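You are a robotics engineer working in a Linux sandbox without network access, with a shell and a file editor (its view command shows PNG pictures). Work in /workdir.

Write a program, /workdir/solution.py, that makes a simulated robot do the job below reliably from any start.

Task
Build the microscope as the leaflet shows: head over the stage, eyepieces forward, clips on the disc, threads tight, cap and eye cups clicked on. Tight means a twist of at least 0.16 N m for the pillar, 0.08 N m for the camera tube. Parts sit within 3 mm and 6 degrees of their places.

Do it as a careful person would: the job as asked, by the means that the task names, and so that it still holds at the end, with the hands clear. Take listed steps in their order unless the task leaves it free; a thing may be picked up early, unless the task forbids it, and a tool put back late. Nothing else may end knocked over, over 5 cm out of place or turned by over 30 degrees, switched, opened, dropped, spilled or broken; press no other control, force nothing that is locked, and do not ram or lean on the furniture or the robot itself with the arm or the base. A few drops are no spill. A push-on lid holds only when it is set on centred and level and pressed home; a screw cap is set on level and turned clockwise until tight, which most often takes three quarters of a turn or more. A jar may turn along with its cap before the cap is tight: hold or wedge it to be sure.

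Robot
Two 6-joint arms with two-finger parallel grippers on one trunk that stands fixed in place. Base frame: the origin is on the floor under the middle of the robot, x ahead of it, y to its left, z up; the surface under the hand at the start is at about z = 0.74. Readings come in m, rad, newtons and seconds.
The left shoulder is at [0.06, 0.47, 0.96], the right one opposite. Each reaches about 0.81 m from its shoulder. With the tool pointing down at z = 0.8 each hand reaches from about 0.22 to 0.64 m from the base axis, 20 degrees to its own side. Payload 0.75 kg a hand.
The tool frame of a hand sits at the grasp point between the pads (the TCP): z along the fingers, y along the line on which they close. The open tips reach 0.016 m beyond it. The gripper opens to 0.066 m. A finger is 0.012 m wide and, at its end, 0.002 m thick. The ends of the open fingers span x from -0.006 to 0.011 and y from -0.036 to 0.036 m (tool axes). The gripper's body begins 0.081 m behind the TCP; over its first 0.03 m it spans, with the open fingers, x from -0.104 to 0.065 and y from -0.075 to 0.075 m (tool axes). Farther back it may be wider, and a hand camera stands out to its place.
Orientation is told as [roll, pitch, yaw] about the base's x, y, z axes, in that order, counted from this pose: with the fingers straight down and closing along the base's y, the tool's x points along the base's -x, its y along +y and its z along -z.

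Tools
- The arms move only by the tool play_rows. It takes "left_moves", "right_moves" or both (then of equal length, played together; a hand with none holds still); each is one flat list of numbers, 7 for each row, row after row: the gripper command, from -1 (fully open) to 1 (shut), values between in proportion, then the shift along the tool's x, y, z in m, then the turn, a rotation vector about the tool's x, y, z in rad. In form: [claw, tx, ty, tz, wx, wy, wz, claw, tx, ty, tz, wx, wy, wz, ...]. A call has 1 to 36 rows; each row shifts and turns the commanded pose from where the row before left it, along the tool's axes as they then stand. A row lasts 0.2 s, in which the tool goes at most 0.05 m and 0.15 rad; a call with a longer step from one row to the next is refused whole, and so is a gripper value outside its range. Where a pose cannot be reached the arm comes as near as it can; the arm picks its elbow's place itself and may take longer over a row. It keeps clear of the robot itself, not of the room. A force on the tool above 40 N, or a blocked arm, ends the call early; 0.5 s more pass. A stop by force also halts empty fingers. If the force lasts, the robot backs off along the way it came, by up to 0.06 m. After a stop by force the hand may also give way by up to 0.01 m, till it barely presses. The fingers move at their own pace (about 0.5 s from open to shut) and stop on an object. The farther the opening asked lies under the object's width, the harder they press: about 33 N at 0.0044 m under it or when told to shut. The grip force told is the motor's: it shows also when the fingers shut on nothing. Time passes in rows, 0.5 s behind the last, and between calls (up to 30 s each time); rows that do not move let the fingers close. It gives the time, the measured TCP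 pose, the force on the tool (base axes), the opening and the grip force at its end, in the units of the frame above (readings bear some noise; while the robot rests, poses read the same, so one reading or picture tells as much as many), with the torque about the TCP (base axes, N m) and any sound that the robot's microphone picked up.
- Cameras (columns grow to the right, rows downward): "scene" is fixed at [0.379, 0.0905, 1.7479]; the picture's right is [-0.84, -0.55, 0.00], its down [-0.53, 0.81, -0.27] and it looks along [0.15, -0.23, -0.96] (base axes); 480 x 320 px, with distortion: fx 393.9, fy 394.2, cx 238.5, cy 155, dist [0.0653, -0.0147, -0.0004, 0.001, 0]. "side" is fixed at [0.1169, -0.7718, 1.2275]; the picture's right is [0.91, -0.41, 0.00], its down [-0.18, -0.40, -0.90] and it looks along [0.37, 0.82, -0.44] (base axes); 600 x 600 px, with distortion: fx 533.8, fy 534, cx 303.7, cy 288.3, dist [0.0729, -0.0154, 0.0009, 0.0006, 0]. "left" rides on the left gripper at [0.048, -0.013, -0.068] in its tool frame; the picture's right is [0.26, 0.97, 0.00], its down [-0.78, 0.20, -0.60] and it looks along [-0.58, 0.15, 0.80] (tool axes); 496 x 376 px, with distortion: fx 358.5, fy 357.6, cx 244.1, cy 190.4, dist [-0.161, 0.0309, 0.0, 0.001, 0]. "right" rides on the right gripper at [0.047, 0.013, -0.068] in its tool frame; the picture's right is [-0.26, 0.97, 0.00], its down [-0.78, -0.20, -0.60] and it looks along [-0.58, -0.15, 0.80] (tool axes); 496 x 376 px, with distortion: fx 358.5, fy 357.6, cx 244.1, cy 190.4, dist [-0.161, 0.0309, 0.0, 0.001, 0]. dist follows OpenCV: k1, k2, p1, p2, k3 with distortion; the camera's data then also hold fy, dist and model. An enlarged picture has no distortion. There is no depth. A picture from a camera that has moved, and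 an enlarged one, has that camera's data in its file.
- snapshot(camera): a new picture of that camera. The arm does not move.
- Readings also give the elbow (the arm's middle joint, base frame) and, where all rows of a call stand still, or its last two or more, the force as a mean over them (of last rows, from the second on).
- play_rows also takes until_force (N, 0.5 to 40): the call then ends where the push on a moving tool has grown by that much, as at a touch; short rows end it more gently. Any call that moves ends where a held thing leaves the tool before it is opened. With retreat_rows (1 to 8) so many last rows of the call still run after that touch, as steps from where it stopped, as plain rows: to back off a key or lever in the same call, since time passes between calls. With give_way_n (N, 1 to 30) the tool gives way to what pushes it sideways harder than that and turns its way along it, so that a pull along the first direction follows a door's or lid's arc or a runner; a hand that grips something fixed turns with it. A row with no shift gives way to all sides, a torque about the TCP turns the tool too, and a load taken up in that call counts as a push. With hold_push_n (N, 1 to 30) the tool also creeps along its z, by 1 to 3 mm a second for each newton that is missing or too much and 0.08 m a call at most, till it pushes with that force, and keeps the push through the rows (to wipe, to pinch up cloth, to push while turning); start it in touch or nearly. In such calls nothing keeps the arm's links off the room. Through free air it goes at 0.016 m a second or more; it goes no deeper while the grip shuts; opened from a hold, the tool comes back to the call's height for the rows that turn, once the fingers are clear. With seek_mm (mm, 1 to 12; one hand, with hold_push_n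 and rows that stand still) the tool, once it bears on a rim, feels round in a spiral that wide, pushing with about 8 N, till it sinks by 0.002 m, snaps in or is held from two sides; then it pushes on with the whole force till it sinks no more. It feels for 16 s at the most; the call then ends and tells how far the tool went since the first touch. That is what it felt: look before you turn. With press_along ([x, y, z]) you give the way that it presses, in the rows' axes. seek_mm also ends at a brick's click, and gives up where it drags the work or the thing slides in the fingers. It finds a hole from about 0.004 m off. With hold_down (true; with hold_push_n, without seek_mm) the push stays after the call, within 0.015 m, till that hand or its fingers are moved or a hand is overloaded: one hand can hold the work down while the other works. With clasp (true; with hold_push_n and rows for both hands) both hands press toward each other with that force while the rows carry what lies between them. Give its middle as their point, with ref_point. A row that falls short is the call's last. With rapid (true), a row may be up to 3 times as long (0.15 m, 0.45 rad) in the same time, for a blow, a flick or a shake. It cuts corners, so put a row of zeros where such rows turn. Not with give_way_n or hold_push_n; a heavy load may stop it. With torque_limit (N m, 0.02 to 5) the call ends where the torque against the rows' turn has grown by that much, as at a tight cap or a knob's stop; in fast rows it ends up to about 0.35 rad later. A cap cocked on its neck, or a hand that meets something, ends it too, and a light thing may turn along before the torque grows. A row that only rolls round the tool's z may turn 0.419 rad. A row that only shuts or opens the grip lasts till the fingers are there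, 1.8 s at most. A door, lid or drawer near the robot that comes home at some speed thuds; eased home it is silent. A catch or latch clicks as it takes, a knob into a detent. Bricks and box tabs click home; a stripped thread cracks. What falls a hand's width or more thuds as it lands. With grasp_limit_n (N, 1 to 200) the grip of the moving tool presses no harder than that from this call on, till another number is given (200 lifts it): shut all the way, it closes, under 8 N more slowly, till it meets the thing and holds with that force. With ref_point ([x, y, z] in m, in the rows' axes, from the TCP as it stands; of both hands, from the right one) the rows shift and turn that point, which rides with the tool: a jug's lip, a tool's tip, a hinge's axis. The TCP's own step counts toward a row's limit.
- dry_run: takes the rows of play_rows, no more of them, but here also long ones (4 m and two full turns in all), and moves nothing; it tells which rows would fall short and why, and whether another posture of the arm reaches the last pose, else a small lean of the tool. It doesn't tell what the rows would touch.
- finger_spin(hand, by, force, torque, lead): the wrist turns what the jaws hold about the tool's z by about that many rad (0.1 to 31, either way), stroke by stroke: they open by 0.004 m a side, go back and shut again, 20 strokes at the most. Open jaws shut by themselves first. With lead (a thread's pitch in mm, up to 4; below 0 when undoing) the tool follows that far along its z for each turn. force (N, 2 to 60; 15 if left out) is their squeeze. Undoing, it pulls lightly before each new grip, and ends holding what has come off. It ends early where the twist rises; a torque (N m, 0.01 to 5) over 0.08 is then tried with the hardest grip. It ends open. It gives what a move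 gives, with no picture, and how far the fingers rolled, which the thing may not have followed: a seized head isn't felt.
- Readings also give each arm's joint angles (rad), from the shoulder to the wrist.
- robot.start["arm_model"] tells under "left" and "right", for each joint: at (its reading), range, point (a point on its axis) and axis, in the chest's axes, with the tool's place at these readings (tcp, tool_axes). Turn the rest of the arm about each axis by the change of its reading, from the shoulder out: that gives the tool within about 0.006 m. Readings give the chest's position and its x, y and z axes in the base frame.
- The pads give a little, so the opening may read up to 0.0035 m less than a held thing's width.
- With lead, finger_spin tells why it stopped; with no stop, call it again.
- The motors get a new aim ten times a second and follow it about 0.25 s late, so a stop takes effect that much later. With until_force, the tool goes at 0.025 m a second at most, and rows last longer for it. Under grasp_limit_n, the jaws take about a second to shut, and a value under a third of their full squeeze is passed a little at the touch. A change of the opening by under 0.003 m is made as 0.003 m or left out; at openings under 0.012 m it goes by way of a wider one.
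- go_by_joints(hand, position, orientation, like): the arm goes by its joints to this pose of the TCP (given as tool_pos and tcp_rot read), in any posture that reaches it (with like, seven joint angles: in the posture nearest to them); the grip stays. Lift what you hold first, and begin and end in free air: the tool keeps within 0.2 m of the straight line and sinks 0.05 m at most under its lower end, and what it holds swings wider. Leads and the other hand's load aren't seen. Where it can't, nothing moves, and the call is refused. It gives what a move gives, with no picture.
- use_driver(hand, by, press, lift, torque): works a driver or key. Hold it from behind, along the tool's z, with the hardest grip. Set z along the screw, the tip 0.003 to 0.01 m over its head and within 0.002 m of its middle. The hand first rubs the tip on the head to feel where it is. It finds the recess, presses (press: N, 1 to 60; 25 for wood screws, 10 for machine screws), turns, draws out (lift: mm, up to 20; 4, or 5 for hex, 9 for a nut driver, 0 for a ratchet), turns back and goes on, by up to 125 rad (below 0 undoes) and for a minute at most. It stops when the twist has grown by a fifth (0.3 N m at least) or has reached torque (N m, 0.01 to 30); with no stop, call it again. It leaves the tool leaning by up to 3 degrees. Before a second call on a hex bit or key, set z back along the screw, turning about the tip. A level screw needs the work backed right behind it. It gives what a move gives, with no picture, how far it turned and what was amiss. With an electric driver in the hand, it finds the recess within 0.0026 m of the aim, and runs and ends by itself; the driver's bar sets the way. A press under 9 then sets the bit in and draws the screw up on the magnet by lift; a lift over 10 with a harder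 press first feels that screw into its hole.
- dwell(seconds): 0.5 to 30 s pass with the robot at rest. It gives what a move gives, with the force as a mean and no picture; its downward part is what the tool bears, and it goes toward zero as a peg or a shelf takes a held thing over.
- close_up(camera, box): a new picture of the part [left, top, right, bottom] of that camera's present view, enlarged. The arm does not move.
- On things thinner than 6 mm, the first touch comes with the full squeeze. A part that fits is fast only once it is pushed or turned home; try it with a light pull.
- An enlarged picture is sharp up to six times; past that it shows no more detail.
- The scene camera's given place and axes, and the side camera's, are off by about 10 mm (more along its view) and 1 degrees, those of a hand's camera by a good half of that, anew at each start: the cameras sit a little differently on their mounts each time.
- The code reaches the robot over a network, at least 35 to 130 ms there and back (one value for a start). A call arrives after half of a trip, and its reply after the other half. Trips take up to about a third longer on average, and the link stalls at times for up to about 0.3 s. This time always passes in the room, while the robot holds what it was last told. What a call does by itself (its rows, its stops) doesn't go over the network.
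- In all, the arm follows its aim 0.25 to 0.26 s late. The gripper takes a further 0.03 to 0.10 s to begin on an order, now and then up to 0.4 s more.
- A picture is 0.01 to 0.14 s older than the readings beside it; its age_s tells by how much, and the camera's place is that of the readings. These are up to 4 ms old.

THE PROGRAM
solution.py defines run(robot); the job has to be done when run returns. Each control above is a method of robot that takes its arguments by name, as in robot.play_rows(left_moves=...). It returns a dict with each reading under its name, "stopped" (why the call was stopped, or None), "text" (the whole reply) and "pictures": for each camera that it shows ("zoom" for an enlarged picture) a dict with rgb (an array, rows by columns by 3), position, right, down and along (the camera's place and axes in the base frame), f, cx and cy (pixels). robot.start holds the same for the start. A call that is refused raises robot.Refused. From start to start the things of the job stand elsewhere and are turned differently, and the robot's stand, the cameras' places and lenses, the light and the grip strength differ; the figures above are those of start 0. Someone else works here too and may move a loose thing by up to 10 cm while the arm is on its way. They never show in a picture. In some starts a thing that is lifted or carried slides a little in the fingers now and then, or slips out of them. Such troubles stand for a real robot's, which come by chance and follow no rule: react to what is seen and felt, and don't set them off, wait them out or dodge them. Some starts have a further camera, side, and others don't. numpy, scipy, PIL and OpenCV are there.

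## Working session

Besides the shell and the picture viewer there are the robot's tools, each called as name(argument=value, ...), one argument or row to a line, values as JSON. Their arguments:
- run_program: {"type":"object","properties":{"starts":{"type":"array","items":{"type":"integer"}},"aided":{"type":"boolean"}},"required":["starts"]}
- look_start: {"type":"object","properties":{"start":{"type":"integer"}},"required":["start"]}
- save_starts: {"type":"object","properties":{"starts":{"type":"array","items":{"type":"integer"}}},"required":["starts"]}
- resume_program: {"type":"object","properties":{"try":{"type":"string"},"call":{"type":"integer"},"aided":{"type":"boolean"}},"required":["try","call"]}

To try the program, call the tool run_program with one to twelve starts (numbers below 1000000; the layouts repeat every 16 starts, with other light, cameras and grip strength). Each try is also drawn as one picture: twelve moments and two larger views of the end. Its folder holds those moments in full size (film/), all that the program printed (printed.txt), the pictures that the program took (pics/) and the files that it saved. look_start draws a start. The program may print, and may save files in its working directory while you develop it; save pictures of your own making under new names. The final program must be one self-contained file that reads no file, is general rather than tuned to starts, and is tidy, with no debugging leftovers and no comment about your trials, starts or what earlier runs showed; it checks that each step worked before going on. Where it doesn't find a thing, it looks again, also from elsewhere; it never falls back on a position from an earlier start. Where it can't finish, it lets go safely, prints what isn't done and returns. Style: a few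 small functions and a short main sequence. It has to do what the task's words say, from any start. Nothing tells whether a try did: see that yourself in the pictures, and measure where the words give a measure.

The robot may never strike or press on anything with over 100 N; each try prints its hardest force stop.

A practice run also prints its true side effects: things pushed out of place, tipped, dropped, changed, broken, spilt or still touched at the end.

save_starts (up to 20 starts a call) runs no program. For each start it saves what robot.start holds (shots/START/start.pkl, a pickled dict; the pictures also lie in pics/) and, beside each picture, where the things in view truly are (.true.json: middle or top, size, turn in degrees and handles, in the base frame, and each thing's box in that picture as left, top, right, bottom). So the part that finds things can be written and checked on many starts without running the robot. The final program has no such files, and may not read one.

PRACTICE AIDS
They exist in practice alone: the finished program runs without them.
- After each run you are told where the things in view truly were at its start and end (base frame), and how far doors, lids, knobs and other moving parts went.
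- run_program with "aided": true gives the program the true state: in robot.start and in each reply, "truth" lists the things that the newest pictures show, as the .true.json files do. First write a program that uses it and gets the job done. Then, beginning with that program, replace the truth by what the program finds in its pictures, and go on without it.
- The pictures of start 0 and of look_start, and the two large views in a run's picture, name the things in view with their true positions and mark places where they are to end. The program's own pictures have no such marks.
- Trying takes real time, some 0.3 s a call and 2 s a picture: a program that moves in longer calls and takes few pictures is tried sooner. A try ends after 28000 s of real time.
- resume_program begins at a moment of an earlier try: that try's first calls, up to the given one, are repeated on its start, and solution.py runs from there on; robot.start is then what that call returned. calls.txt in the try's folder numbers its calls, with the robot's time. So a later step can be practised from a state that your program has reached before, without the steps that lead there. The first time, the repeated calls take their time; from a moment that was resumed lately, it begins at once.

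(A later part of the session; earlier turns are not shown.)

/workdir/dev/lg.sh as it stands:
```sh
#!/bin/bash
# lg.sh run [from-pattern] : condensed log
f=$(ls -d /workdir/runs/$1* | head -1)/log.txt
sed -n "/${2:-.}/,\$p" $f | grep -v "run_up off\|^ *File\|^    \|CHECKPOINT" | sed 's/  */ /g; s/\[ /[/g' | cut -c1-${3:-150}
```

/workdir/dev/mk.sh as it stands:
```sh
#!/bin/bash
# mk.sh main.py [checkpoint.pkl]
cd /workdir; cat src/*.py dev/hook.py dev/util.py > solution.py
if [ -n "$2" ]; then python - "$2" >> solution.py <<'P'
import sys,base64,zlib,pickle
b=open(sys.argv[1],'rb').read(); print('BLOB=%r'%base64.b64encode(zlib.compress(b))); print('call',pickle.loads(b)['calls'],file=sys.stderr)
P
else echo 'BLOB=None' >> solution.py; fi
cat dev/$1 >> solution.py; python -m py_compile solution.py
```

```bash
cd /workdir; bash dev/mk.sh m14.py runs/053_start50/cp_pillar_cap.pkl; sed -n 708,712p runs/053_start50/calls.txt | cut -c1-120
```

```text
708 1004.0 s close_up
709 1004.3 s snapshot
710 1004.4 s snapshot
711 1005.6 s play_rows
712 1010.7 s play_rows
call 710
```

resume_program(
  try="053_start50",
  call=710,
  aided=true,
)

```text
start 50: the program ran to its end; ended at 2230 s after 800 calls; force stops 0; side effects: none; picture: runs/054_start50/film.png
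truly, at the start (base frame, m): microscope base middle [0.555, 0.049, 0.759], turned -87.0 degrees; stage disc middle [0.246, 0.183, 0.744], turned -77.0 degrees; stage clip middle [0.381, 0.217, 0.759], turned 164.0 degrees; stage clip middle [0.368, 0.173, 0.759], turned 164.0 degrees; stop collar middle [0.264, 0.054, 0.747], turned -88.0 degrees; focus arm middle [0.51, -0.115, 0.766], turned -99.0 degrees; microscope head middle [0.603, 0.208, 0.8], turned -77.0 degrees; eyepiece middle [0.367, 0.113, 0.765], turned -106.0 degrees; eyepiece middle [0.351, 0.055, 0.765], turned -106.0 degrees; microscope camera middle [0.659, -0.112, 0.767], turned -71.0 degrees; pillar middle [0.74, 0.156, 0.837], turned -89.0 degrees; pillar cap middle [0.372, -0.144, 0.748], turned -69.0 degrees; eye cup middle [0.251, -0.154, 0.748], turned -62.0 degrees; eye cup middle [0.313, -0.092, 0.748], turned -84.0 degrees; camera tube middle [0.321, -0.028, 0.762], turned -119.0 degrees; eyepiece rest middle [0.373, 0.132, 0.748], turned -106.0 degrees
truly, at the end (base frame, m): microscope base middle [0.558, 0.054, 0.759], turned -84.0 degrees; stage disc middle [0.53, 0.051, 0.766], turned 34.0 degrees; stage clip middle [0.534, 0.011, 0.774], turned 96.0 degrees; stage clip middle [0.526, 0.091, 0.774], turned -84.0 degrees; stop collar middle [0.629, 0.061, 0.859], turned 14.0 degrees; focus arm middle [0.573, 0.056, 0.891], turned -85.0 degrees; microscope head middle [0.518, 0.051, 0.896], turned -85.0 degrees; eyepiece middle [0.481, 0.077, 0.949], turned -97.0 degrees; eyepiece middle [0.487, 0.018, 0.949], turned -97.0 degrees; microscope camera middle [0.544, 0.053, 0.979], turned -96.0 degrees; pillar middle [0.629, 0.061, 0.856], turned -84.0 degrees; pillar cap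 middle [0.629, 0.061, 0.946], turned -33.0 degrees; eye cup middle [0.469, 0.076, 0.969], turned -126.0 degrees; eye cup middle [0.475, 0.017, 0.969], turned -134.0 degrees; camera tube middle [0.544, 0.053, 0.95], turned -54.0 degrees; main camera middle [0.508, 0.726, 0.754], turned -90.0 degrees
head: the head is not where it was
FINAL  dis(0 0 0) cli(0 0 0 y0) cli(0 0 0 y0) col(-1 0 -1) arm(-1 -1 -3 y-1) hea(-1 1 -3 y-1) eye(-1 1 -3 t31) eye(-1 2 -3 t31) cam(-1 0 -2) pil(-1 0 0) cap(-1 0 0) cup(-2 1 -2 t31) cup(-2 2 -2 t31) tub(-1 0 -2)
```

```bash
cd /workdir; bash dev/lg.sh 054_start50 "STEP head" 160 | sed -n 1,50p; grep -n "hold cup\|OFFSET\|twists" runs/054_start50/log.txt | sed 's/  */ /g' | cut -c1-130
```

```text
[711 0s] ==== STEP head
[725 1028s] locate head v0 q0.66 [-1.8 0.8 -0. -0. -0. -0.6] at [654.3 216.3 740. ]
[727 1030s] locate head v1 q0.65 [0.2 0. -0.4 -0. -0. -0.1] at [654.5 216.3 739.6]
[736 1038s] feed 8 miss [0.3 0.7 -0.2] [0.1 -0.4 -0.3] F [-3.7 2.2 1.3]
[740 1047s] plan head direct L25 h0 [-30 59 54 21 52 -55] [-39 53 46 0 57 -2] cost 2.5 cpu 2.2
[742 1056s] locate arm v2 q0.66 [0.5 0.6 -1.5 -0.3 -0.1 -0.3] at [616.2 77.9 865.5]
[745 1065s] locate head v3 q0.10 [0. 0. 0. 0. 0. 0.] at [581.1 233.8 740. ]
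[745 1065s] PRINT head: the head is not where it was
[753 1071s] LOOKFOR head [581.1 233.8 740. ]
[757 1110s] make_out [555.9 235.7 799.6] [0. -0. 1.] -> q0.67 [554.9 235.9 799.3] [-0. -0. 1.]
[759 1110s] LOOKED head [554.9 235.9 799.6] axis [0. 0. 1.] cpu 49 TRUE [566. 218. 800.] tilt 0
[759 1110s] plan head direct L25 h0 [-30 56 59 23 50 -59] [-39 52 47 0 56 -1] cost 2.4 cpu 1.8
[761 1137s] locate arm v6 q0.66 [0.1 -0.4 -0.2 -0.3 -0.2 0.2] at [616.3 77.5 865.2]
[764 1144s] locate head v7 q0.64 [-0.5 -0.1 -0.6 -0.1 0. -0. ] at [565.6 238.6 739.4]
[766 1145s] locate head v8 q0.61 [0.1 -0.1 0.4 0. 0. -0. ] at [565.7 238.6 739.8]
[774 1152s] feed 7 miss [-0.3 0.4 1.6] [0.1 -0.1 -0.2] F [-4.3 1.6 1.1]
[781 1157s] feed 7 miss [0.2 -0. -1. ] [0.1 -0.1 -0.4] F [-5.2 2.8 0.4]
[785 1164s] hold head v9 q0.52 [-0.5 0.1 -0.4 0.1 0.2 -0.1] gap 57.7 
[790 1174s] feed 3 miss [1.7 0.3 -5.2] [-0.2 -0.3 -0. ] F [0.6 -0.5 -4.7]
[791 1174s] hold head v10 q0.55 [0.1 0.2 -0.1 0. -0. 0.1] gap 57.7 
[791 1174s] locate arm v10 q0.00 [0. 0. 0. -0. -0. -0.] at [616.3 77.5 865.2]
[796 1180s] feed 5 miss [0. -0.5 1.8] [-0.4 -0.5 -0.1] F [-0.4 0.9 -5.3]
[817 1197s] drive 21 of 45.1 10 N got 44.0 [0.7 0. -44. -0.1 -0.7 -0.3] F [-2.4 0.2 1.5] 
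[820 1200s] locate arm v11 q0.74 [-0.4 1.1 -0.6 -0. -0. -0.1] at [615.9 78.7 864.6]
[820 1200s] locate head v11 q0.66 [0.5 -0.3 0.6 0.3 0.3 0.1] at [520.5 104.1 835.1]
[820 1200s] OFFSET head [0.6 -0.2 0.7 0.2 0.4 -24.1]
[822 1207s] locate base v12 q0.75 [0.2 -0.2 -0.2 0. -0. -0.2] at [544.2 72.1 739.8]
[822 1207s] locate head v12 q0.62 [-0.2 -0.4 0.9 -0.4 0.1 0.2] at [520.6 103.6 835.8]
[822 1207s] turn head left [25. -31.] 70.0 
[826 1223s] locate head v13 q0.69 [0.1 0.1 -1. 0.4 0.2 0.3] at [520.7 103.7 834.8]
[828 1225s] locate head v14 q0.58 [0.5 0.3 0.4 -0. 0. 0.4] at [521.2 103.9 835.2]
[837 1233s] feed 8 miss [0.8 -0.9 0.1] [0.3 -0.3 0.5] F [-2.2 3. 1.3]
[844 1252s] locate base v15 q0.84 [0. 0.3 -0.3 -0. -0. -0. ] at [544.2 72.4 739.5]
[844 1252s] locate head v15 q0.64 [0.6 -0.2 0.4 0.6 -0.6 -2.3] at [517.9 70.8 835.2]
[846 1252s] TRUE hea(0 0 -3 y-1) twists []
[846 1252s] ==== STEP camera tube
[854 1258s] plan tube direct L30^ h0 [-52 58 66 -37 50 -91] [-38 51 42 -8 59 -161] cost 1.6 cpu 0.3
[857 1267s] locate tube v16 q0.67 [3.6 0.4 -1.9 0. -0. -0. ] at [307.4 -6. 738.1]
[859 1269s] locate tube v17 q0.75 [-0.1 0.1 -0.6 0. -0. -0. ] at [307.3 -5.9 737.6]
[868 1277s] feed 8 miss [-0.6 0.2 -0.5] [-0.2 0.1 0.3] F [-3.1 4.2 2.1]
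[871 1282s] hold tube v18 q0.72 [0.1 0.1 0.2 -0.3 -0.3 -0. ] gap 29.1 
[873 1287s] hold tube v19 q0.75 [-0. -0. -0.2 -0. -0.1 -0. ] gap 29.1 
[873 1287s] locate head v19 q0.66 [0.5 0.9 0.5 -0.1 -0.1 0.5] at [518.4 71.3 835.7]
[878 1294s] feed 3 miss [2.4 -0.1 -2.3] [-0.5 -0.5 -0. ] F [-3.4 2.6 -0.9]
[879 1294s] hold tube v20 q0.78 [-0. -0. -0.1 -0. 0.1 0. ] gap 29.1 
[879 1294s] locate head v20 q0.56 [0.2 -0. 0.2 -0. 0. -0. ] at [518.6 71.2 836. ]
[883 1298s] feed 4 miss [0.3 -0.4 0.4] [-0.3 -0.4 -0.1] F [-2. 1.1 0.8]
[892 1305s] drive 9 of 9.2 4 N got 6.7 [1. -2.9 -6.7 -0.5 -0.4 0.1] F [-3.7 2. 2.7] 
[895 1309s] locate head v21 q0.58 [0.1 -2.1 0.6 0.4 0.1 0.6] at [518.7 69.1 836.6]
[895 1309s] locate tube v21 q0.82 [0.1 -0.4 -0.5 -0.6 0.1 -0. ] at [532. 68.4 929. ]
29:[820 1200s] OFFSET head [ 0.6 -0.2 0.7 0.2 0.4 -24.1]
39:[846 1252s] TRUE hea(0 0 -3 y-1) twists []
58:[895 1309s] OFFSET tube [ 0. -0.4 1. -0.6 0.1 0.1]
116:[1073 1614s] TRUE hea(-1 0 -3 y0) tub(-1 -1 -2) twists [0.07 0.47 0.27 0.2 ]
140:[1136 1686s] OFFSET camera [-0. 1.8 1.8 -1. 0.1 0.3]
143:[1143 1707s] TRUE hea(-1 1 -3 y-1) cam(-1 1 -2) twists []
162:[1203 1773s] OFFSET eyepiece [-0. -0.5 -0.8 0.4 -0. -0.3]
165:[1207 1779s] TRUE hea(0 0 -3 y-1) eye(-1 1 -3 t31) eye(-133 -8 -187) twists []
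184:[1262 1840s] OFFSET eyepiece [ 0.1 -0.4 -0.8 0.3 -0. 0.3]
187:[1266 1847s] TRUE hea(-1 1 -3 y-1) eye(0 2 -3 t31) eye(-1 2 -3 t31) twists []
196:[1294 1881s] hold cup v73 q0.77 [ 1.6 -0.5 0.6 -0.3 0.2 -0. ] gap 33.3 
197:[1296 1887s] hold cup v74 q0.73 [ 0. 0. -0.1 0.1 0. 0. ] gap 33.3 
201:[1305 1896s] hold cup v75 q0.69 [ 0. -0. 0.1 0. -0. 0. ] gap 34.2 
206:[1317 1908s] hold cup v76 q0.71 [ 0.1 0. -0.1 -0. 0. -0. ] gap 34.2 
214:[1347 1934s] OFFSET cup [ 1.4 0.9 1.2 -0.1 0.4 -0.5]
225:[1375 1998s] TRUE hea(0 -1 -3 y0) cup(-1 -1 -2 t31) cup(-175 -90 -223) twists []
233:[1402 2026s] hold cup v84 q0.78 [-0.1 -0.1 0.5 -0.2 0.5 0. ] gap 33.6 
234:[1404 2030s] hold cup v85 q0.76 [ 0. 0. -0.1 0.1 0.1 0. ] gap 33.6 
238:[1411 2038s] hold cup v86 q0.73 [-0.1 0. 0.2 0. 0.2 0. ] gap 34.7 
243:[1424 2051s] hold cup v87 q0.73 [-0.1 -0. 0. -0. 0.1 0. ] gap 34.7 
251:[1452 2075s] OFFSET cup [-1.2 3.1 0.4 -1. -0.4 -0.5]
271:[1505 2220s] TRUE hea(-1 1 -3 y-1) cup(-2 1 -2 t31) cup(-2 2 -2 t31) twists []
```

```bash
cd /workdir && wc -l src/*.py && ls runs | tail -20 && cat src/j_main.py
```

```text
   108 src/a_kin.py
   136 src/b_shapes.py
   155 src/c_vision.py
   258 src/d_arm.py
   210 src/e_room.py
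    74 src/f_calib.py
   216 src/g_survey.py
   399 src/h_handle.py
   264 src/i_build.py
   126 src/j_main.py
  1946 total
051_start37
051_start38
051_start39
051_start40
051_start41
051_start42
051_start43
052_start44
052_start45
052_start46
052_start47
053_start48
053_start49
053_start50
053_start51
053_start52
053_start53
053_start54
053_start55
054_start50


# ---------------------------------------------------------------- the whole job

def put_aside(room, arm):
    """Leaves what the hand holds on the table."""
    thing, way = arm.held, Way(arm, GRIPS[arm.held.kind], inv(arm.hold))
    for leans in [UPRIGHT] if heavy(thing) else [UPRIGHT, ON_SIDE, UPSIDE_DOWN]:
        rated = [stand(room, thing, T, False).rate(way) for T in itertools.islice(spots(room, thing, leans), 40)]
        _, T = min(rated, key=lambda option: option[0], default=(0, None))
        if T is not None:
            return set_down(room, arm, T)
    raise Trouble(f"there is no room to put the {thing.kind} down")


def hands_clear(room):
    """Empties both hands and takes them out of the way."""
    for arm in sorted(room.arms, key=lambda arm: -arm.reading[2, 3]):
        if arm.held is None and room.clearance(arm, arm.q) < 0.012:
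            let_go(arm)
    for arm in sorted(room.arms, key=lambda arm: -arm.reading[2, 3]):
        if arm.held is not None:
            put_aside(room, arm)
        room.park(arm)
        if arm.claw > -1:
            arm.open()


def leave(arm, step, swung):
    """Lets go of a part on its seat, and notes how it was held."""
    if swung:
        swing(arm, step.place())
    step.way = Way(arm, GRIPS[step.kind], inv(arm.hold))
    let_go(arm)


def fit_part(room, step):
    """Fetches the part, unless it is on its seat already, and leaves it there; where it does not sit right, it is taken again."""
    thing = step.thing
    if step.way is None or np.linalg.norm((inv(step.place()) @ thing.T)[:3, 3] / [0.008, 0.008, step.depth + 0.012]) > 1:
        arm, step.entry = fetch(room, step)
        enter(room, arm, step)
        leave(arm, step, step.kind == "arm")
    for tries in range(4):
        arm = step.way.arm
        miss = offset(room, arm, step)
        seated = np.linalg.norm(miss[:2]) < 0.002 + 0.0003 * tries and miss[2] - step.thread < 0.0025 + 0.002 * step.clicks \
            and np.linalg.norm(miss[3:5]) < 0.07
        if step.done or seated and (step.kind != "clip" or abs(miss[5]) < 0.045 + 0.01 * tries):
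            return thing.join(step.target)
        take(room, step.way, thing, [0.002] * 3 + [0.03, 0.03, 0.1])
        if not seated:
            arm.line(shifted(arm.pose(), (step.depth + 0.015 - miss[2]) * step.place()[:3, 2]), pace=0.005)
            enter(room, arm, step)
        leave(arm, step, step.kind in ("arm", "clip"))
    raise Trouble(f"the {step.kind} does not sit right")


def carry_out(room, step):
    """Does one step of the leaflet: fits its part, tightens it or presses it till it clicks, and keeps the head over the stage."""
    step.thing = step.thing or next(thing for thing in room.all(step.kind) if not thing.fitted)
    if not step.thing.fitted:
        find_all(room, step.thing)
        step.thing.tries += 1
        fit_part(room, step)
    if step.kind == "pillar" and not step.done:
        screw(room, step, room.arms)
    elif step.kind == "tube" and not step.done:
        screw_on_head(room, step)
    elif step.clicks and not step.done:
        press(room, step)
    step.done = True
    if room.one("head").fitted:
        straighten(room, 1 if step.name == "right eye cup" else 2.5)


def set_up(room, arm):
    """Calibrates an arm, and makes sure that the base has stood still meanwhile."""
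    base = room.one("base")
    review(room)
    before, arm.errors, arm.mount = base.T, np.zeros(18), arm.given_mount
    calibrate(room, arm)
    room.park(arm)
    review(room)
    if np.linalg.norm(put(BASE_MARKS, before) - put(BASE_MARKS, base.T), axis=1).max() > 0.004:
        raise Trouble("the base has been moved")


def persist(room, name, action, subject):
    """Begins an action anew, with clear hands, whenever something goes amiss."""
    for _ in range(6):
        try:
            hands_clear(room)
            return action(room, subject)
        except (Trouble, room.robot.Refused) as trouble:
            print(f"{name}: {trouble}")
    raise Trouble(f"gave up at the {name}")


def wind_up(room):
    """Leaves the hands empty and clear; what cannot be put aside is lowered where it is."""
    for _ in range(3):
        with contextlib.suppress(Trouble, room.robot.Refused):
            return hands_clear(room)
        for arm in room.arms:
            if arm.held is not None:
                with contextlib.suppress(Trouble, room.robot.Refused):
                    arm.drive(-UP, 0.35, 2)
                    let_go(arm)


def run(robot):
    room, done = Room(robot), []
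    try:
        for arm in room.arms:
            arm.jump(room.home(arm))
        survey(room)
        for arm in room.arms:
            persist(room, f"calibration of the {arm.name} arm", set_up, arm)
        for step in leaflet(room):
            persist(room, step.name, carry_out, step)
            done.append(step.name)
        print("The microscope is built.")
    except (Trouble, robot.Refused) as trouble:
        print(f"Not finished: {trouble}. Only these steps are done: {', '.join(done) or 'none'}.")
    wind_up(room)
```

```bash
cd /workdir && cat src/h_handle.py
```

```text
# ---------------------------------------------------------------- picking up and setting down

ANY_WAY = list(np.radians(np.arange(0, 360, 15)))
PADS = 0.012 * UP
CUP_SQUASH, STANDS = 0.05, 0.9
UPRIGHT, ON_SIDE, TOPPLING, UPSIDE_DOWN = [(0, 0)], [(90, 0), (-90, 0)], [(28, -106), (-28, -106)], [(0, 180)]


class Grip:
    """How a part is taken: the points between the pads (best first), the width there, the squeeze and the ways the hand may head."""

    def __init__(self, points, width, force, headings=(0,), tilts=range(0, 70, 10), rolls=(0, np.pi), play=18, place=np.eye(4)):
        self.points, self.width, self.force = np.array(points) / 1000, width / 1000, force
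        self.headings, self.tilts, self.rolls, self.place = headings, np.radians(tilts), rolls, in_metres(place)
        self.opening = min(OPEN, self.width + play / 1000)

    def poses(self):
        """Tool poses in the part's frame, each with a cost for its point, the hand's tilt and its camera's slant."""
        for (rank, point), heading, tilt in itertools.product(enumerate(self.points), self.headings, self.tilts):
            lean = min(tilt, np.pi - tilt)
            for roll, slant in list(zip(self.rolls, (lean + 0.63, abs(lean - 0.63))))[:1 + (lean > 0)]:
                yield 0.3 * rank + 0.5 * (1 - np.cos(lean)) + (slant / 1.2) ** 4, self.place @ tool(point, heading, tilt, roll) @ frame(-PADS)


class Way:
    """A hand, its grip and grasp (the tool's pose in the part's frame), and the side to which its wrist has to stay wound, if any."""

    def __init__(self, arm, grip, grasp, cost=0.0, wound=0):
        self.arm, self.grip, self.grasp, self.cost, self.wound = arm, grip, grasp, cost, wound


GRIPS = {
    "disc": Grip([(0, 0, 8.5)], 56, 15),
    "clip": Grip([(0, 0, 17)], 13, 30, ANY_WAY),
    "pillar": Grip([(0, 0, 72), (0, 0, 98), (0, 0, 120), (0, 0, 150)], 25, 35, tilts=range(40, 95, 10)),
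    "collar": Grip([(0, 0, 8)], 38, 15, tilts=range(30, 70, 10)),
    "arm": Grip([(-1, 0, 42)], 40, 40, [0], range(20, 70, 5)),
    "cap": Grip([(0, 0, 8)], 26, 25),
    "head": Grip([(12, 0, 70), (17, 0, 72)], 57.8, 40, [0], range(0, 30, 5)),
    "tube": Grip([(0, 0, 32)], 30, 20),
    "camera": Grip([(0, 0, 36)], 40, 25),
    "eyepiece": Grip([(0, 0, 28)], 30, 25),
    "cup": Grip([(0, 0, 13)], 33.2, 0),
}
DRAGS = [Grip([(0, 0, -8)], 30, 40, ANY_WAY, range(0, 50, 10), play=14, place=ocular(side)) for side in (1, -1)]
TWISTS = {
    "pillar": Grip([(0, 0, 70)], 28, 200, tilts=range(30, 91, 5)),
    "tube": Grip([(0, 0, 20), (0, 0, 32)], 30, 200, tilts=range(30, 91, 10)),
    "head": Grip([(0, 0, 9), (0, 0, 13)], 49.6, 200, tilts=range(70, 91, 5)),
}


WAISTS = {"cap": [(8, 26)], "collar": [(7, 38)], "cup": [(4, 29.4), (13, 33.2)], "tube": [(10, 30), (22, 30), (34, 30)],
          "camera": [(9, 23), (34, 40)], "eyepiece": [(9, 23), (27, 30)], "pillar": [(48, 28), (72, 28), (96, 22)]}


def rescue_grips(thing):
    """The grips on a part that has fallen over: round it from any side, or on its two ends, with the fingers opened just enough."""
    force, length = GRIPS[thing.kind].force, 1000 * thing.mesh.v[:, 2].max()
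    if thing.kind == "clip":
        across_blade = np.radians([0, 15, -15, 30, -30, 180, 165, -165, 150, -150])
        return [Grip([(0, 0, 17)], 13, force, ANY_WAY, range(0, 91, 15), play=8),
                Grip([(0, 0, 15)], 13, force, across_blade, range(105, 181, 15), play=8)]
    grips = [Grip([(0, 0, z)], width, force, tilts=range(0, 181, 15), play=8 + 3 * (not force)) for z, width in WAISTS.get(thing.kind, ())]
    if grips and length < 55:
        grips.append(Grip([(0, 0, length / 2)], length - 3 * (not force), force, tilts=[90], rolls=(np.pi / 2, -np.pi / 2), play=8 + 3 * (not force)))
    return grips or [GRIPS[thing.kind]]


def spins(T, free):
    return [T @ yawed((0, 0, 0), a) for a in ANY_WAY] if free else [T]


class Station:
    """A place where a part is taken or left: its possible poses, its rise out of them, and a pose it swings on to."""

    def __init__(self, room, thing, poses, rise, spared, on_table=False, taking=False, swing=None):
        self.room, self.thing, self.poses, self.rise, self.spared = room, thing, poses, rise, spared
        self.on_table, self.taking, self.swing = on_table, taking, swing
        self.known = {}

    def rate(self, way):
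        """The cost of the easiest pose for this hand and grasp, and that pose."""
        if way not in self.known:
            arm, grip, ranked, best = way.arm, way.grip, [], (np.inf, None)
            fallen = self.taking and self.poses[0][2, 2] < STANDS
            askew = 0.6 if fallen else 0.44 if self.thing.kind in ("head", "arm") else 0.14
            for T in self.poses:
                heights = (T @ way.grasp)[2]
                if self.on_table and (abs(heights[1]) > askew or (PALM @ heights[:3]).min() + heights[3] < TABLE + 0.012):
                    continue
                postures = [arm.joints(T @ way.grasp)]
                if strain(postures[0]) < 8 and way.wound * (postures[0][3] + postures[0][5]) > -1.2:
                    near = [shifted(T, self.rise) @ way.grasp] + [T @ way.grasp @ frame(-back * UP) for back in (0.02, 0.04, 0.06)]
                    if self.swing is not None:
                        near += [moved(T, twist(np.eye(4), inv(T) @ self.swing) * share) @ way.grasp for share in (0.33, 0.67, 1)]
                    postures += [arm.joints(U) for U in near]
                    if max(map(strain, postures)) < 8 and max(abs(q - postures[0]).max() for q in postures) < 1.2:
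                        toil = max(0, arm.overload(postures[0], self.thing))
                        if toil < 1.15 or not self.taking or self.thing.kind == "head":
                            ranked.append((max(map(strain, postures)) + toil * (1 + self.taking), T, postures))
            gap = grip.opening if self.taking else grip.width + 0.008
            for cost, T, postures in sorted(ranked, key=lambda option: option[0]):
                if cost < best[0]:
                    itself = [Thing(self.thing.kind, T)] * self.taking
                    space = min(self.room.clearance(arm, q, gap, self.room.but(self.thing) + itself, self.spared + itself) for q in postures)
                    cost += 0.006 / space if space > 0.003 else 5 - 1000 * space if fallen and space > -0.004 else np.inf
                    best = min(best, (cost, T), key=lambda option: option[0])
            self.known[way] = best
        return self.known[way]


def stand(room, thing, T, taking):
    """The station for a part that rests at T: on the table, in its holder or on something else."""
    points = put(thing.mesh.coarse, T)
    bearing = lambda other: T is thing.T and other.mesh.tree.query(put(points, inv(other.T)))[0].min() < 0.003
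    spared = [other for other in room.but(thing) if (other.kind in HOLDERS or bearing(other)) and (T[2, 2] > STANDS or not taking)]
    return Station(room, thing, spins(T, thing.kind in ROUND), 0.03 * UP, spared, True, taking)


def best_way(ways, start, end, bound=12):
    """The cheapest way from one station to another, with its cost."""
    best = bound, None
    for way in ways:
        if way.cost < best[0] and way.cost + end.rate(way)[0] < best[0]:
            best = min(best, (way.cost + end.rate(way)[0] + 0.4 * start.rate(way)[0], way), key=lambda option: option[0])
    return best


def spots(room, thing, leans=UPRIGHT):
    """Free places on the table for a part that is to lean in one of these ways."""
    rng, others, margin = np.random.default_rng(int(room.arms[0].reply["clock"])), room.but(thing), 0.02 if leans is UPRIGHT else 0.03
    heading, swing = turn_of(room.one("base").T[:3, :3])[2], 1.3 if leans is UPRIGHT else np.pi
    for _ in range(1500):
        T = yawed((rng.uniform(0.26, 0.68), rng.uniform(room.right_edge, room.left_edge), TABLE), heading + rng.uniform(-swing, swing))
        T = T if leans is UPRIGHT else T @ resting(thing.mesh, rng.choice(leans))
        points = put(thing.mesh.coarse, T)
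        if points[:, 1].min() > room.right_edge - 0.02 and room.space(points + 0.02 * UP, np.zeros(len(points)), []) > 0.015 \
                and min(t.mesh.tree.query(put(points, inv(t.T)), distance_upper_bound=margin)[0].min() for t in others) > margin:
            yield T


def ways_to_take(room, thing, *grips):
    """The cheapest come first; after a failure, others get their chance."""
    rng = np.random.default_rng(thing.tries)
    return sorted((Way(arm, grip, grasp, cost + rng.uniform(0, 0.4 * (thing.tries - 1)), wound) for grip in grips for cost, grasp in grip.poses()
                   for arm in room.arms for wound in ((1, -1) if heavy(thing) else (0,))), key=lambda way: way.cost)


def plan_rescue(room, thing):
    """The way and the spot for a part that has fallen over: upright, else on its side so that it can be stood up, else just in the clear."""
    ways, start = ways_to_take(room, thing, *rescue_grips(thing)), stand(room, thing, thing.T, True)
    first = [way for way in ways if start.rate(way)[0] < 12]
    for leans in (UPRIGHT, TOPPLING if thing.kind == "clip" and thing.T[2, 2] < -0.5 else ON_SIDE, UPSIDE_DOWN):
        options = []
        for T in itertools.islice(spots(room, thing, leans), (40 if leans is UPRIGHT else 120) * bool(first)):
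            spot = stand(room, thing, T, False)
            cost, way = best_way(first, start, spot)
            if way is not None and leans is ON_SIDE:
                upright = Station(room, thing, spins(frame((*put(thing.mesh.middle, T)[:2], TABLE)), True), spot.rise, spot.spared, True)
                cost += best_way(ways, upright, stand(room, thing, T, True))[0]
            options += [(cost, way, spot)] * (way is not None)
            if sum(option[0] < 12 for option in options) > 5:
                break
        if options:
            _, way, spot = min(options, key=lambda option: option[0])
            thing.T = start.rate(way)[1]
            return way, spot
    raise Trouble(f"no hand can take the {thing.kind} as it lies")


def plan(room, thing, goal):
    """The way to take a part and the station to bring it to: the goal, or a spot where it can be taken anew."""
    if thing.T[2, 2] < STANDS:
        return plan_rescue(room, thing)
    ways, start = ways_to_take(room, thing, GRIPS[thing.kind]), stand(room, thing, thing.T, True)
    cost, way = best_way(ways, start, goal)
    best = cost, way, goal
    if cost > 4.5:
        first, last = (sorted(ways, key=lambda way: way.cost + station.rate(way)[0])[:30] for station in (start, goal))
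        easy = [way for way in ways if way.arm is last[0].arm][:12]
        for T in itertools.islice(spots(room, thing), 60):
            there, spot = stand(room, thing, T, True), stand(room, thing, T, False)
            onward = best_way(last, there, goal, best[0] - 1.5)[0]
            if onward > 8 and goal.rate(last[0])[0] < 8 and thing.kind == "arm":
                onward = min(onward, 8 + 0.3 * min(there.rate(way)[0] for way in easy))
            if onward < best[0] - 1.5:
                cost, way = best_way(first, start, spot, min(9, (best[0] - onward - 0.7) / 0.3))
                if way is not None:
                    best = onward + max(1.5, 0.7 + 0.3 * cost), way, spot
    if best[1] is None:
        raise Trouble(f"no hand can bring the {thing.kind} to its place")
    thing.T = start.rate(best[1])[1]
    return best[1:]


def unspun(kind, spread):
    """A round thing's turn about its axis does not show."""
    return [*spread[:5], 1e-4 if kind in ROUND else spread[5]]


def locate(room, arm, thing, view, spread=STANDING, span=0.012, guesses=()):
    """Corrects a thing's pose from a picture; gives the share of its outline that was found."""
    starts = [inv(view.T) @ T for T in (thing.T, *guesses)]
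    T, quality = search(view, thing.mesh, starts, unspun(thing.kind, spread), room.scene(view, arm, thing), span)
    if quality > 0.3:
        thing.move_to(view.T @ T)
    return quality


def check_hold(room, arm, view, spread=(0.001, 0.001, 0.001, 0.01, 0.01, 0.02)):
    """Corrects the held part's pose in the hand from a picture, also where it has slid or swivelled; tells whether it was seen."""
    kind, mesh, camera, down = arm.held.kind, arm.held.mesh, inv(arm.mount), -UP @ arm.pose()[:3, :3] * [1, 0, 1]
    if kind == "cup" and arm.claw < 1:
        mesh = Mesh(*mesh.placed(frame(R=np.eye(3) - CUP_SQUASH * np.outer(arm.hold[1, :3], arm.hold[1, :3]))))
    others, prior = [(fingers(arm.gap), camera)], camera @ arm.hold
    T, quality = search(view, mesh, [prior], unspun(kind, spread), others, 0.002)
    if quality < 0.8:
        above = ((PADS - put(mesh.v, arm.hold)) @ down).max()
        starts = [camera @ frame(PADS + sunk * down, rot([0, a, 0])) @ frame(-PADS) @ arm.hold
                  for sunk in np.arange(0, np.clip(above + 0.004, 0.006, 0.045), 0.005) for a in np.radians(range(-42, 43, 6))]
        starts = sorted(starts, key=lambda start: -slide(view, mesh, start, 9, others)[1])[:6]
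        slid = search(view, mesh, starts, unspun(kind, [0.003] * 3 + [0.05, 0.05, 0.1]), others, 0.004)
        if slid[1] > max(quality + 0.1, 0.4):
            T, quality = slid
    if quality > 0.3:
        arm.hold = arm.mount @ T
    return quality > 0.3


def haul(room, arm, least=0.0):
    """Slides a part that is too heavy to be raised so far out along the table, toward the shoulder."""
    start, ways = arm.pose(), []
    inward = (arm.shoulder - start[:3, 3]) * [1, 1, 0]
    load = put(arm.held.mesh.coarse, arm.hold)
    load = load[put(load, start)[:, 2] > TABLE + 0.02]
    for a in np.radians(range(-50, 51, 10)):
        space = 0.02
        for length in np.arange(0.01, 0.2, 0.01):
            T = shifted(start, length * rot(a * UP) @ inward / np.linalg.norm(inward) + 0.002 * UP)
            q = arm.joints(T)
            if q is None:
                break
            space = min(space, room.clearance(arm, q, load=load) + 0.1 * length)
            if arm.overload(q, arm.held) < 0 and length > least:
                ways.append((space - 0.03 * length, T))
                break
    if ways:
        arm.line(max(ways, key=lambda way: way[0])[1], pace=0.005)


def gone(thing):
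    """Notes that a thing was not seen at its place."""
    thing.lost = not thing.fitted
    return Trouble(f"the {thing.kind} is not where it was")


def reach_for(room, arm, thing, grasp, grip, marks, spread):
    """Puts the open fingers round a thing, guided by the first of the marks that is seen: the thing itself or what it rides on."""
    back, play = lambda distance: thing.T @ grasp @ frame(-distance * UP), (grip.opening - grip.width) / 2
    arm.open()
    room.travel(arm, arm.posture(back(0.06)))
    view, ahead, entry = arm.look(), back(0)[:3, 2], 0.024 * (play < 0.0045)
    mark = next((mark for mark in marks if locate(room, arm, mark, view, spread) > 0.35), None)
    if mark is None:
        raise gone(thing)
    for _ in range(3):
        arm.run_up(back(entry), ahead, 0.028 - entry / 2, 0.2)
        if locate(room, arm, mark, arm.look(), np.minimum(spread, [0.002, 0.002, 0.001, 0.004, 0.004, 0.04]), 0.002) < 0.25 and not thing.fitted:
            raise gone(thing)
        arm.open(grip.opening)
        miss = arm.feed(back(entry), pace=0.002)
        if abs(miss @ back(0)[:3, 1]) < play / 2 and np.linalg.norm(miss) < 0.005:
            break
    if entry:
        arm.slant(back(0), ahead, 0)
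        miss = arm.feed(back(0), pace=0.002)
    if miss @ ahead > 0.006:
        raise Trouble(f"the fingers did not get round the {thing.kind}")


def close_on(arm, thing, grip):
    if grip.force:
        arm.shut(grip.force)
    else:
        arm.open(grip.width + 0.005)
        arm.open(grip.width)
    if not -0.006 < arm.gap - grip.width < 0.004:
        raise Trouble(f"the fingers did not get hold of the {thing.kind}")


def take(room, way, thing, spread=None):
    """Closes the fingers on a part, which they centre between them."""
    arm, grip, grasp = way.arm, way.grip, way.grasp
    reach_for(room, arm, thing, grasp, grip, [thing], spread or (STANDING if thing.upright else LOOSE))
    before = arm.pose()
    close_on(arm, thing, grip)
    arm.held, arm.hold, thing.match = thing, inv(before) @ thing.T, 0.0
    arm.hold[1, 3] -= put(PADS, arm.hold @ grasp)[1]
    thing.join(None)


def drag_near(room, head):
    """Where the head stands too far out for a grip that can carry it, drags it nearer by one of its slanted tubes."""
    start = stand(room, head, head.T, True)
    firm, weak = (best_way(ways_to_take(room, head, *grips), start, start, 15)[1] for grips in ([GRIPS["head"]], DRAGS))
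    if weak is not None and (firm is None or start.rate(firm)[0] > 7):
        room.park(room.other(weak.arm))
        take(room, weak, head)
        haul(room, weak.arm, 0.07)
        let_go(weak.arm)
        head.T = yawed((*head.T[:2, 3], TABLE), turn_of(head.T[:3, :3])[2])


def pick(room, way, thing):
    """Takes a part and lifts it till it is seen to hang clear; one from the table is put back if it has slid far or does not show."""
    arm, from_table = way.arm, thing.parent is None
    take(room, way, thing)
    if thing.kind == "head" and arm.overload(arm.q, thing) > 0.15:
        haul(room, arm)
    pinched, lowest = put(PADS, inv(arm.hold)), lambda T: put(thing.mesh.v, T)[:, 2].min()
    height = lambda: lowest(arm.pose() @ arm.hold) - lowest(thing.T)
    for _ in range(3):
        arm.lift(max(0.03 - height(), 0.012))
        seen = check_hold(room, arm, arm.look(), [0.002] * 3 + [0.02, 0.02, 0.05])
        if from_table and np.linalg.norm(put(pinched, arm.hold) - PADS) > 0.008:
            break
        if seen and height() > 0.018:
            return
    if from_table:
        arm.line(shifted(arm.pose(), min(0, 0.003 - height()) * UP), pace=0.005)
        arm.drive(-UP, 0.007, 2)
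        let_go(arm)
        thing.lost = True
    raise Trouble(f"the {thing.kind} does not hang right in the hand")


def in_sight(room, arm, q, thing):
    """The points of a thing's outline that the hand's camera would see at these joint readings."""
    view = copy.copy(arm.last_view)
    view.T = arm.pose(q) @ arm.mount
    return put(outline(view, thing.mesh, inv(view.T) @ thing.T, room.scene(view, arm, thing), 2000)[0], thing.T)


def go_and_look(room, arm, *things):
    """A picture from where the empty hand sees these things well, and from another side than the last one."""
    points = np.concatenate([put(thing.mesh.v, thing.T) for thing in things])
    middle, distance = (points.min(0) + points.max(0)) / 2, 0.13 + 0.4 * np.linalg.norm(np.ptp(points, axis=0))
    found = list(itertools.islice(sights(room, arm, middle, distance, distance + 0.05, 0.03), 20))
    if not found:
        raise Trouble(f"the {things[0].kind} cannot be looked at")
    novelty = lambda q: min(0.8, np.linalg.norm((arm.pose(q) @ arm.mount - arm.last_view.T)[:3, 2])) + 0.4
    room.park(room.other(arm))
    room.travel(arm, max(found, key=lambda q: np.prod([len(in_sight(room, arm, q, thing)) for thing in things]) * novelty(q) / (6 + strain(q))))
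    return arm.look()


def best_sight(room, arm, pose, target, mouth):
    """A posture near the tool pose from which the hand's load leaves most of the target's mouth in sight, if there is one."""
    found, load = [], put(arm.held.mesh.coarse, arm.hold)
    for step in itertools.product((0, -0.04, 0.04), (0, -0.045, 0.045), (-0.02, -0.05)):
        q = arm.joints(shifted(pose @ frame(step), max(0, 0.005 - (pose[:3, :3] @ step)[2]) * UP))
        if strain(q) < 4 and room.clearance(arm, q, load=load) > 0.008:
            seen = in_sight(room, arm, q, target)
            found.append((np.exp(-np.linalg.norm(seen - mouth, axis=1) / 0.04).sum() * (1 - 4 * np.linalg.norm(step)), q))
    worth, q = max(found, key=lambda sight: sight[0], default=(0, None))
    return q if worth > 5 else None


def come_down(room, arm, goal, direction, distance):
    """Travels to the upper end of the course to a tool pose and goes down it to this distance."""
    room.travel(arm, arm.posture(shifted(goal, -(distance + 0.01) * arm.slant(goal, direction))), 0.015)
    arm.run_up(goal, direction, distance)


def let_go(arm):
    """Opens the fingers and draws them back as far as they can."""
    if arm.held is not None:
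        arm.held.move_to(arm.pose() @ arm.hold)
    arm.held = None
    arm.open(min(OPEN, arm.gap + 0.017))
    for back in (0.055, 0.04, 0.025):
        with contextlib.suppress(Trouble):
            return arm.line(arm.pose() @ frame(-back * UP), pace=0.008)


def set_down(room, arm, T):
    """Leaves the held part on the table."""
    thing = arm.held
    come_down(room, arm, T @ inv(arm.hold), -UP, 0.018)
    check_hold(room, arm, arm.look())
    arm.run_up(T @ inv(arm.hold), -UP, 0.01)
    arm.feed(T @ inv(arm.hold), arm.hold[:3, 3], 0.002, 0.002)
    arm.drive(-UP, 0.008, 2)
    let_go(arm)
    thing.T = frame([*thing.T[:2, 3], T[2, 3]], T[:3, :3])
    thing.lost = thing.kind == "clip" or not thing.upright
```

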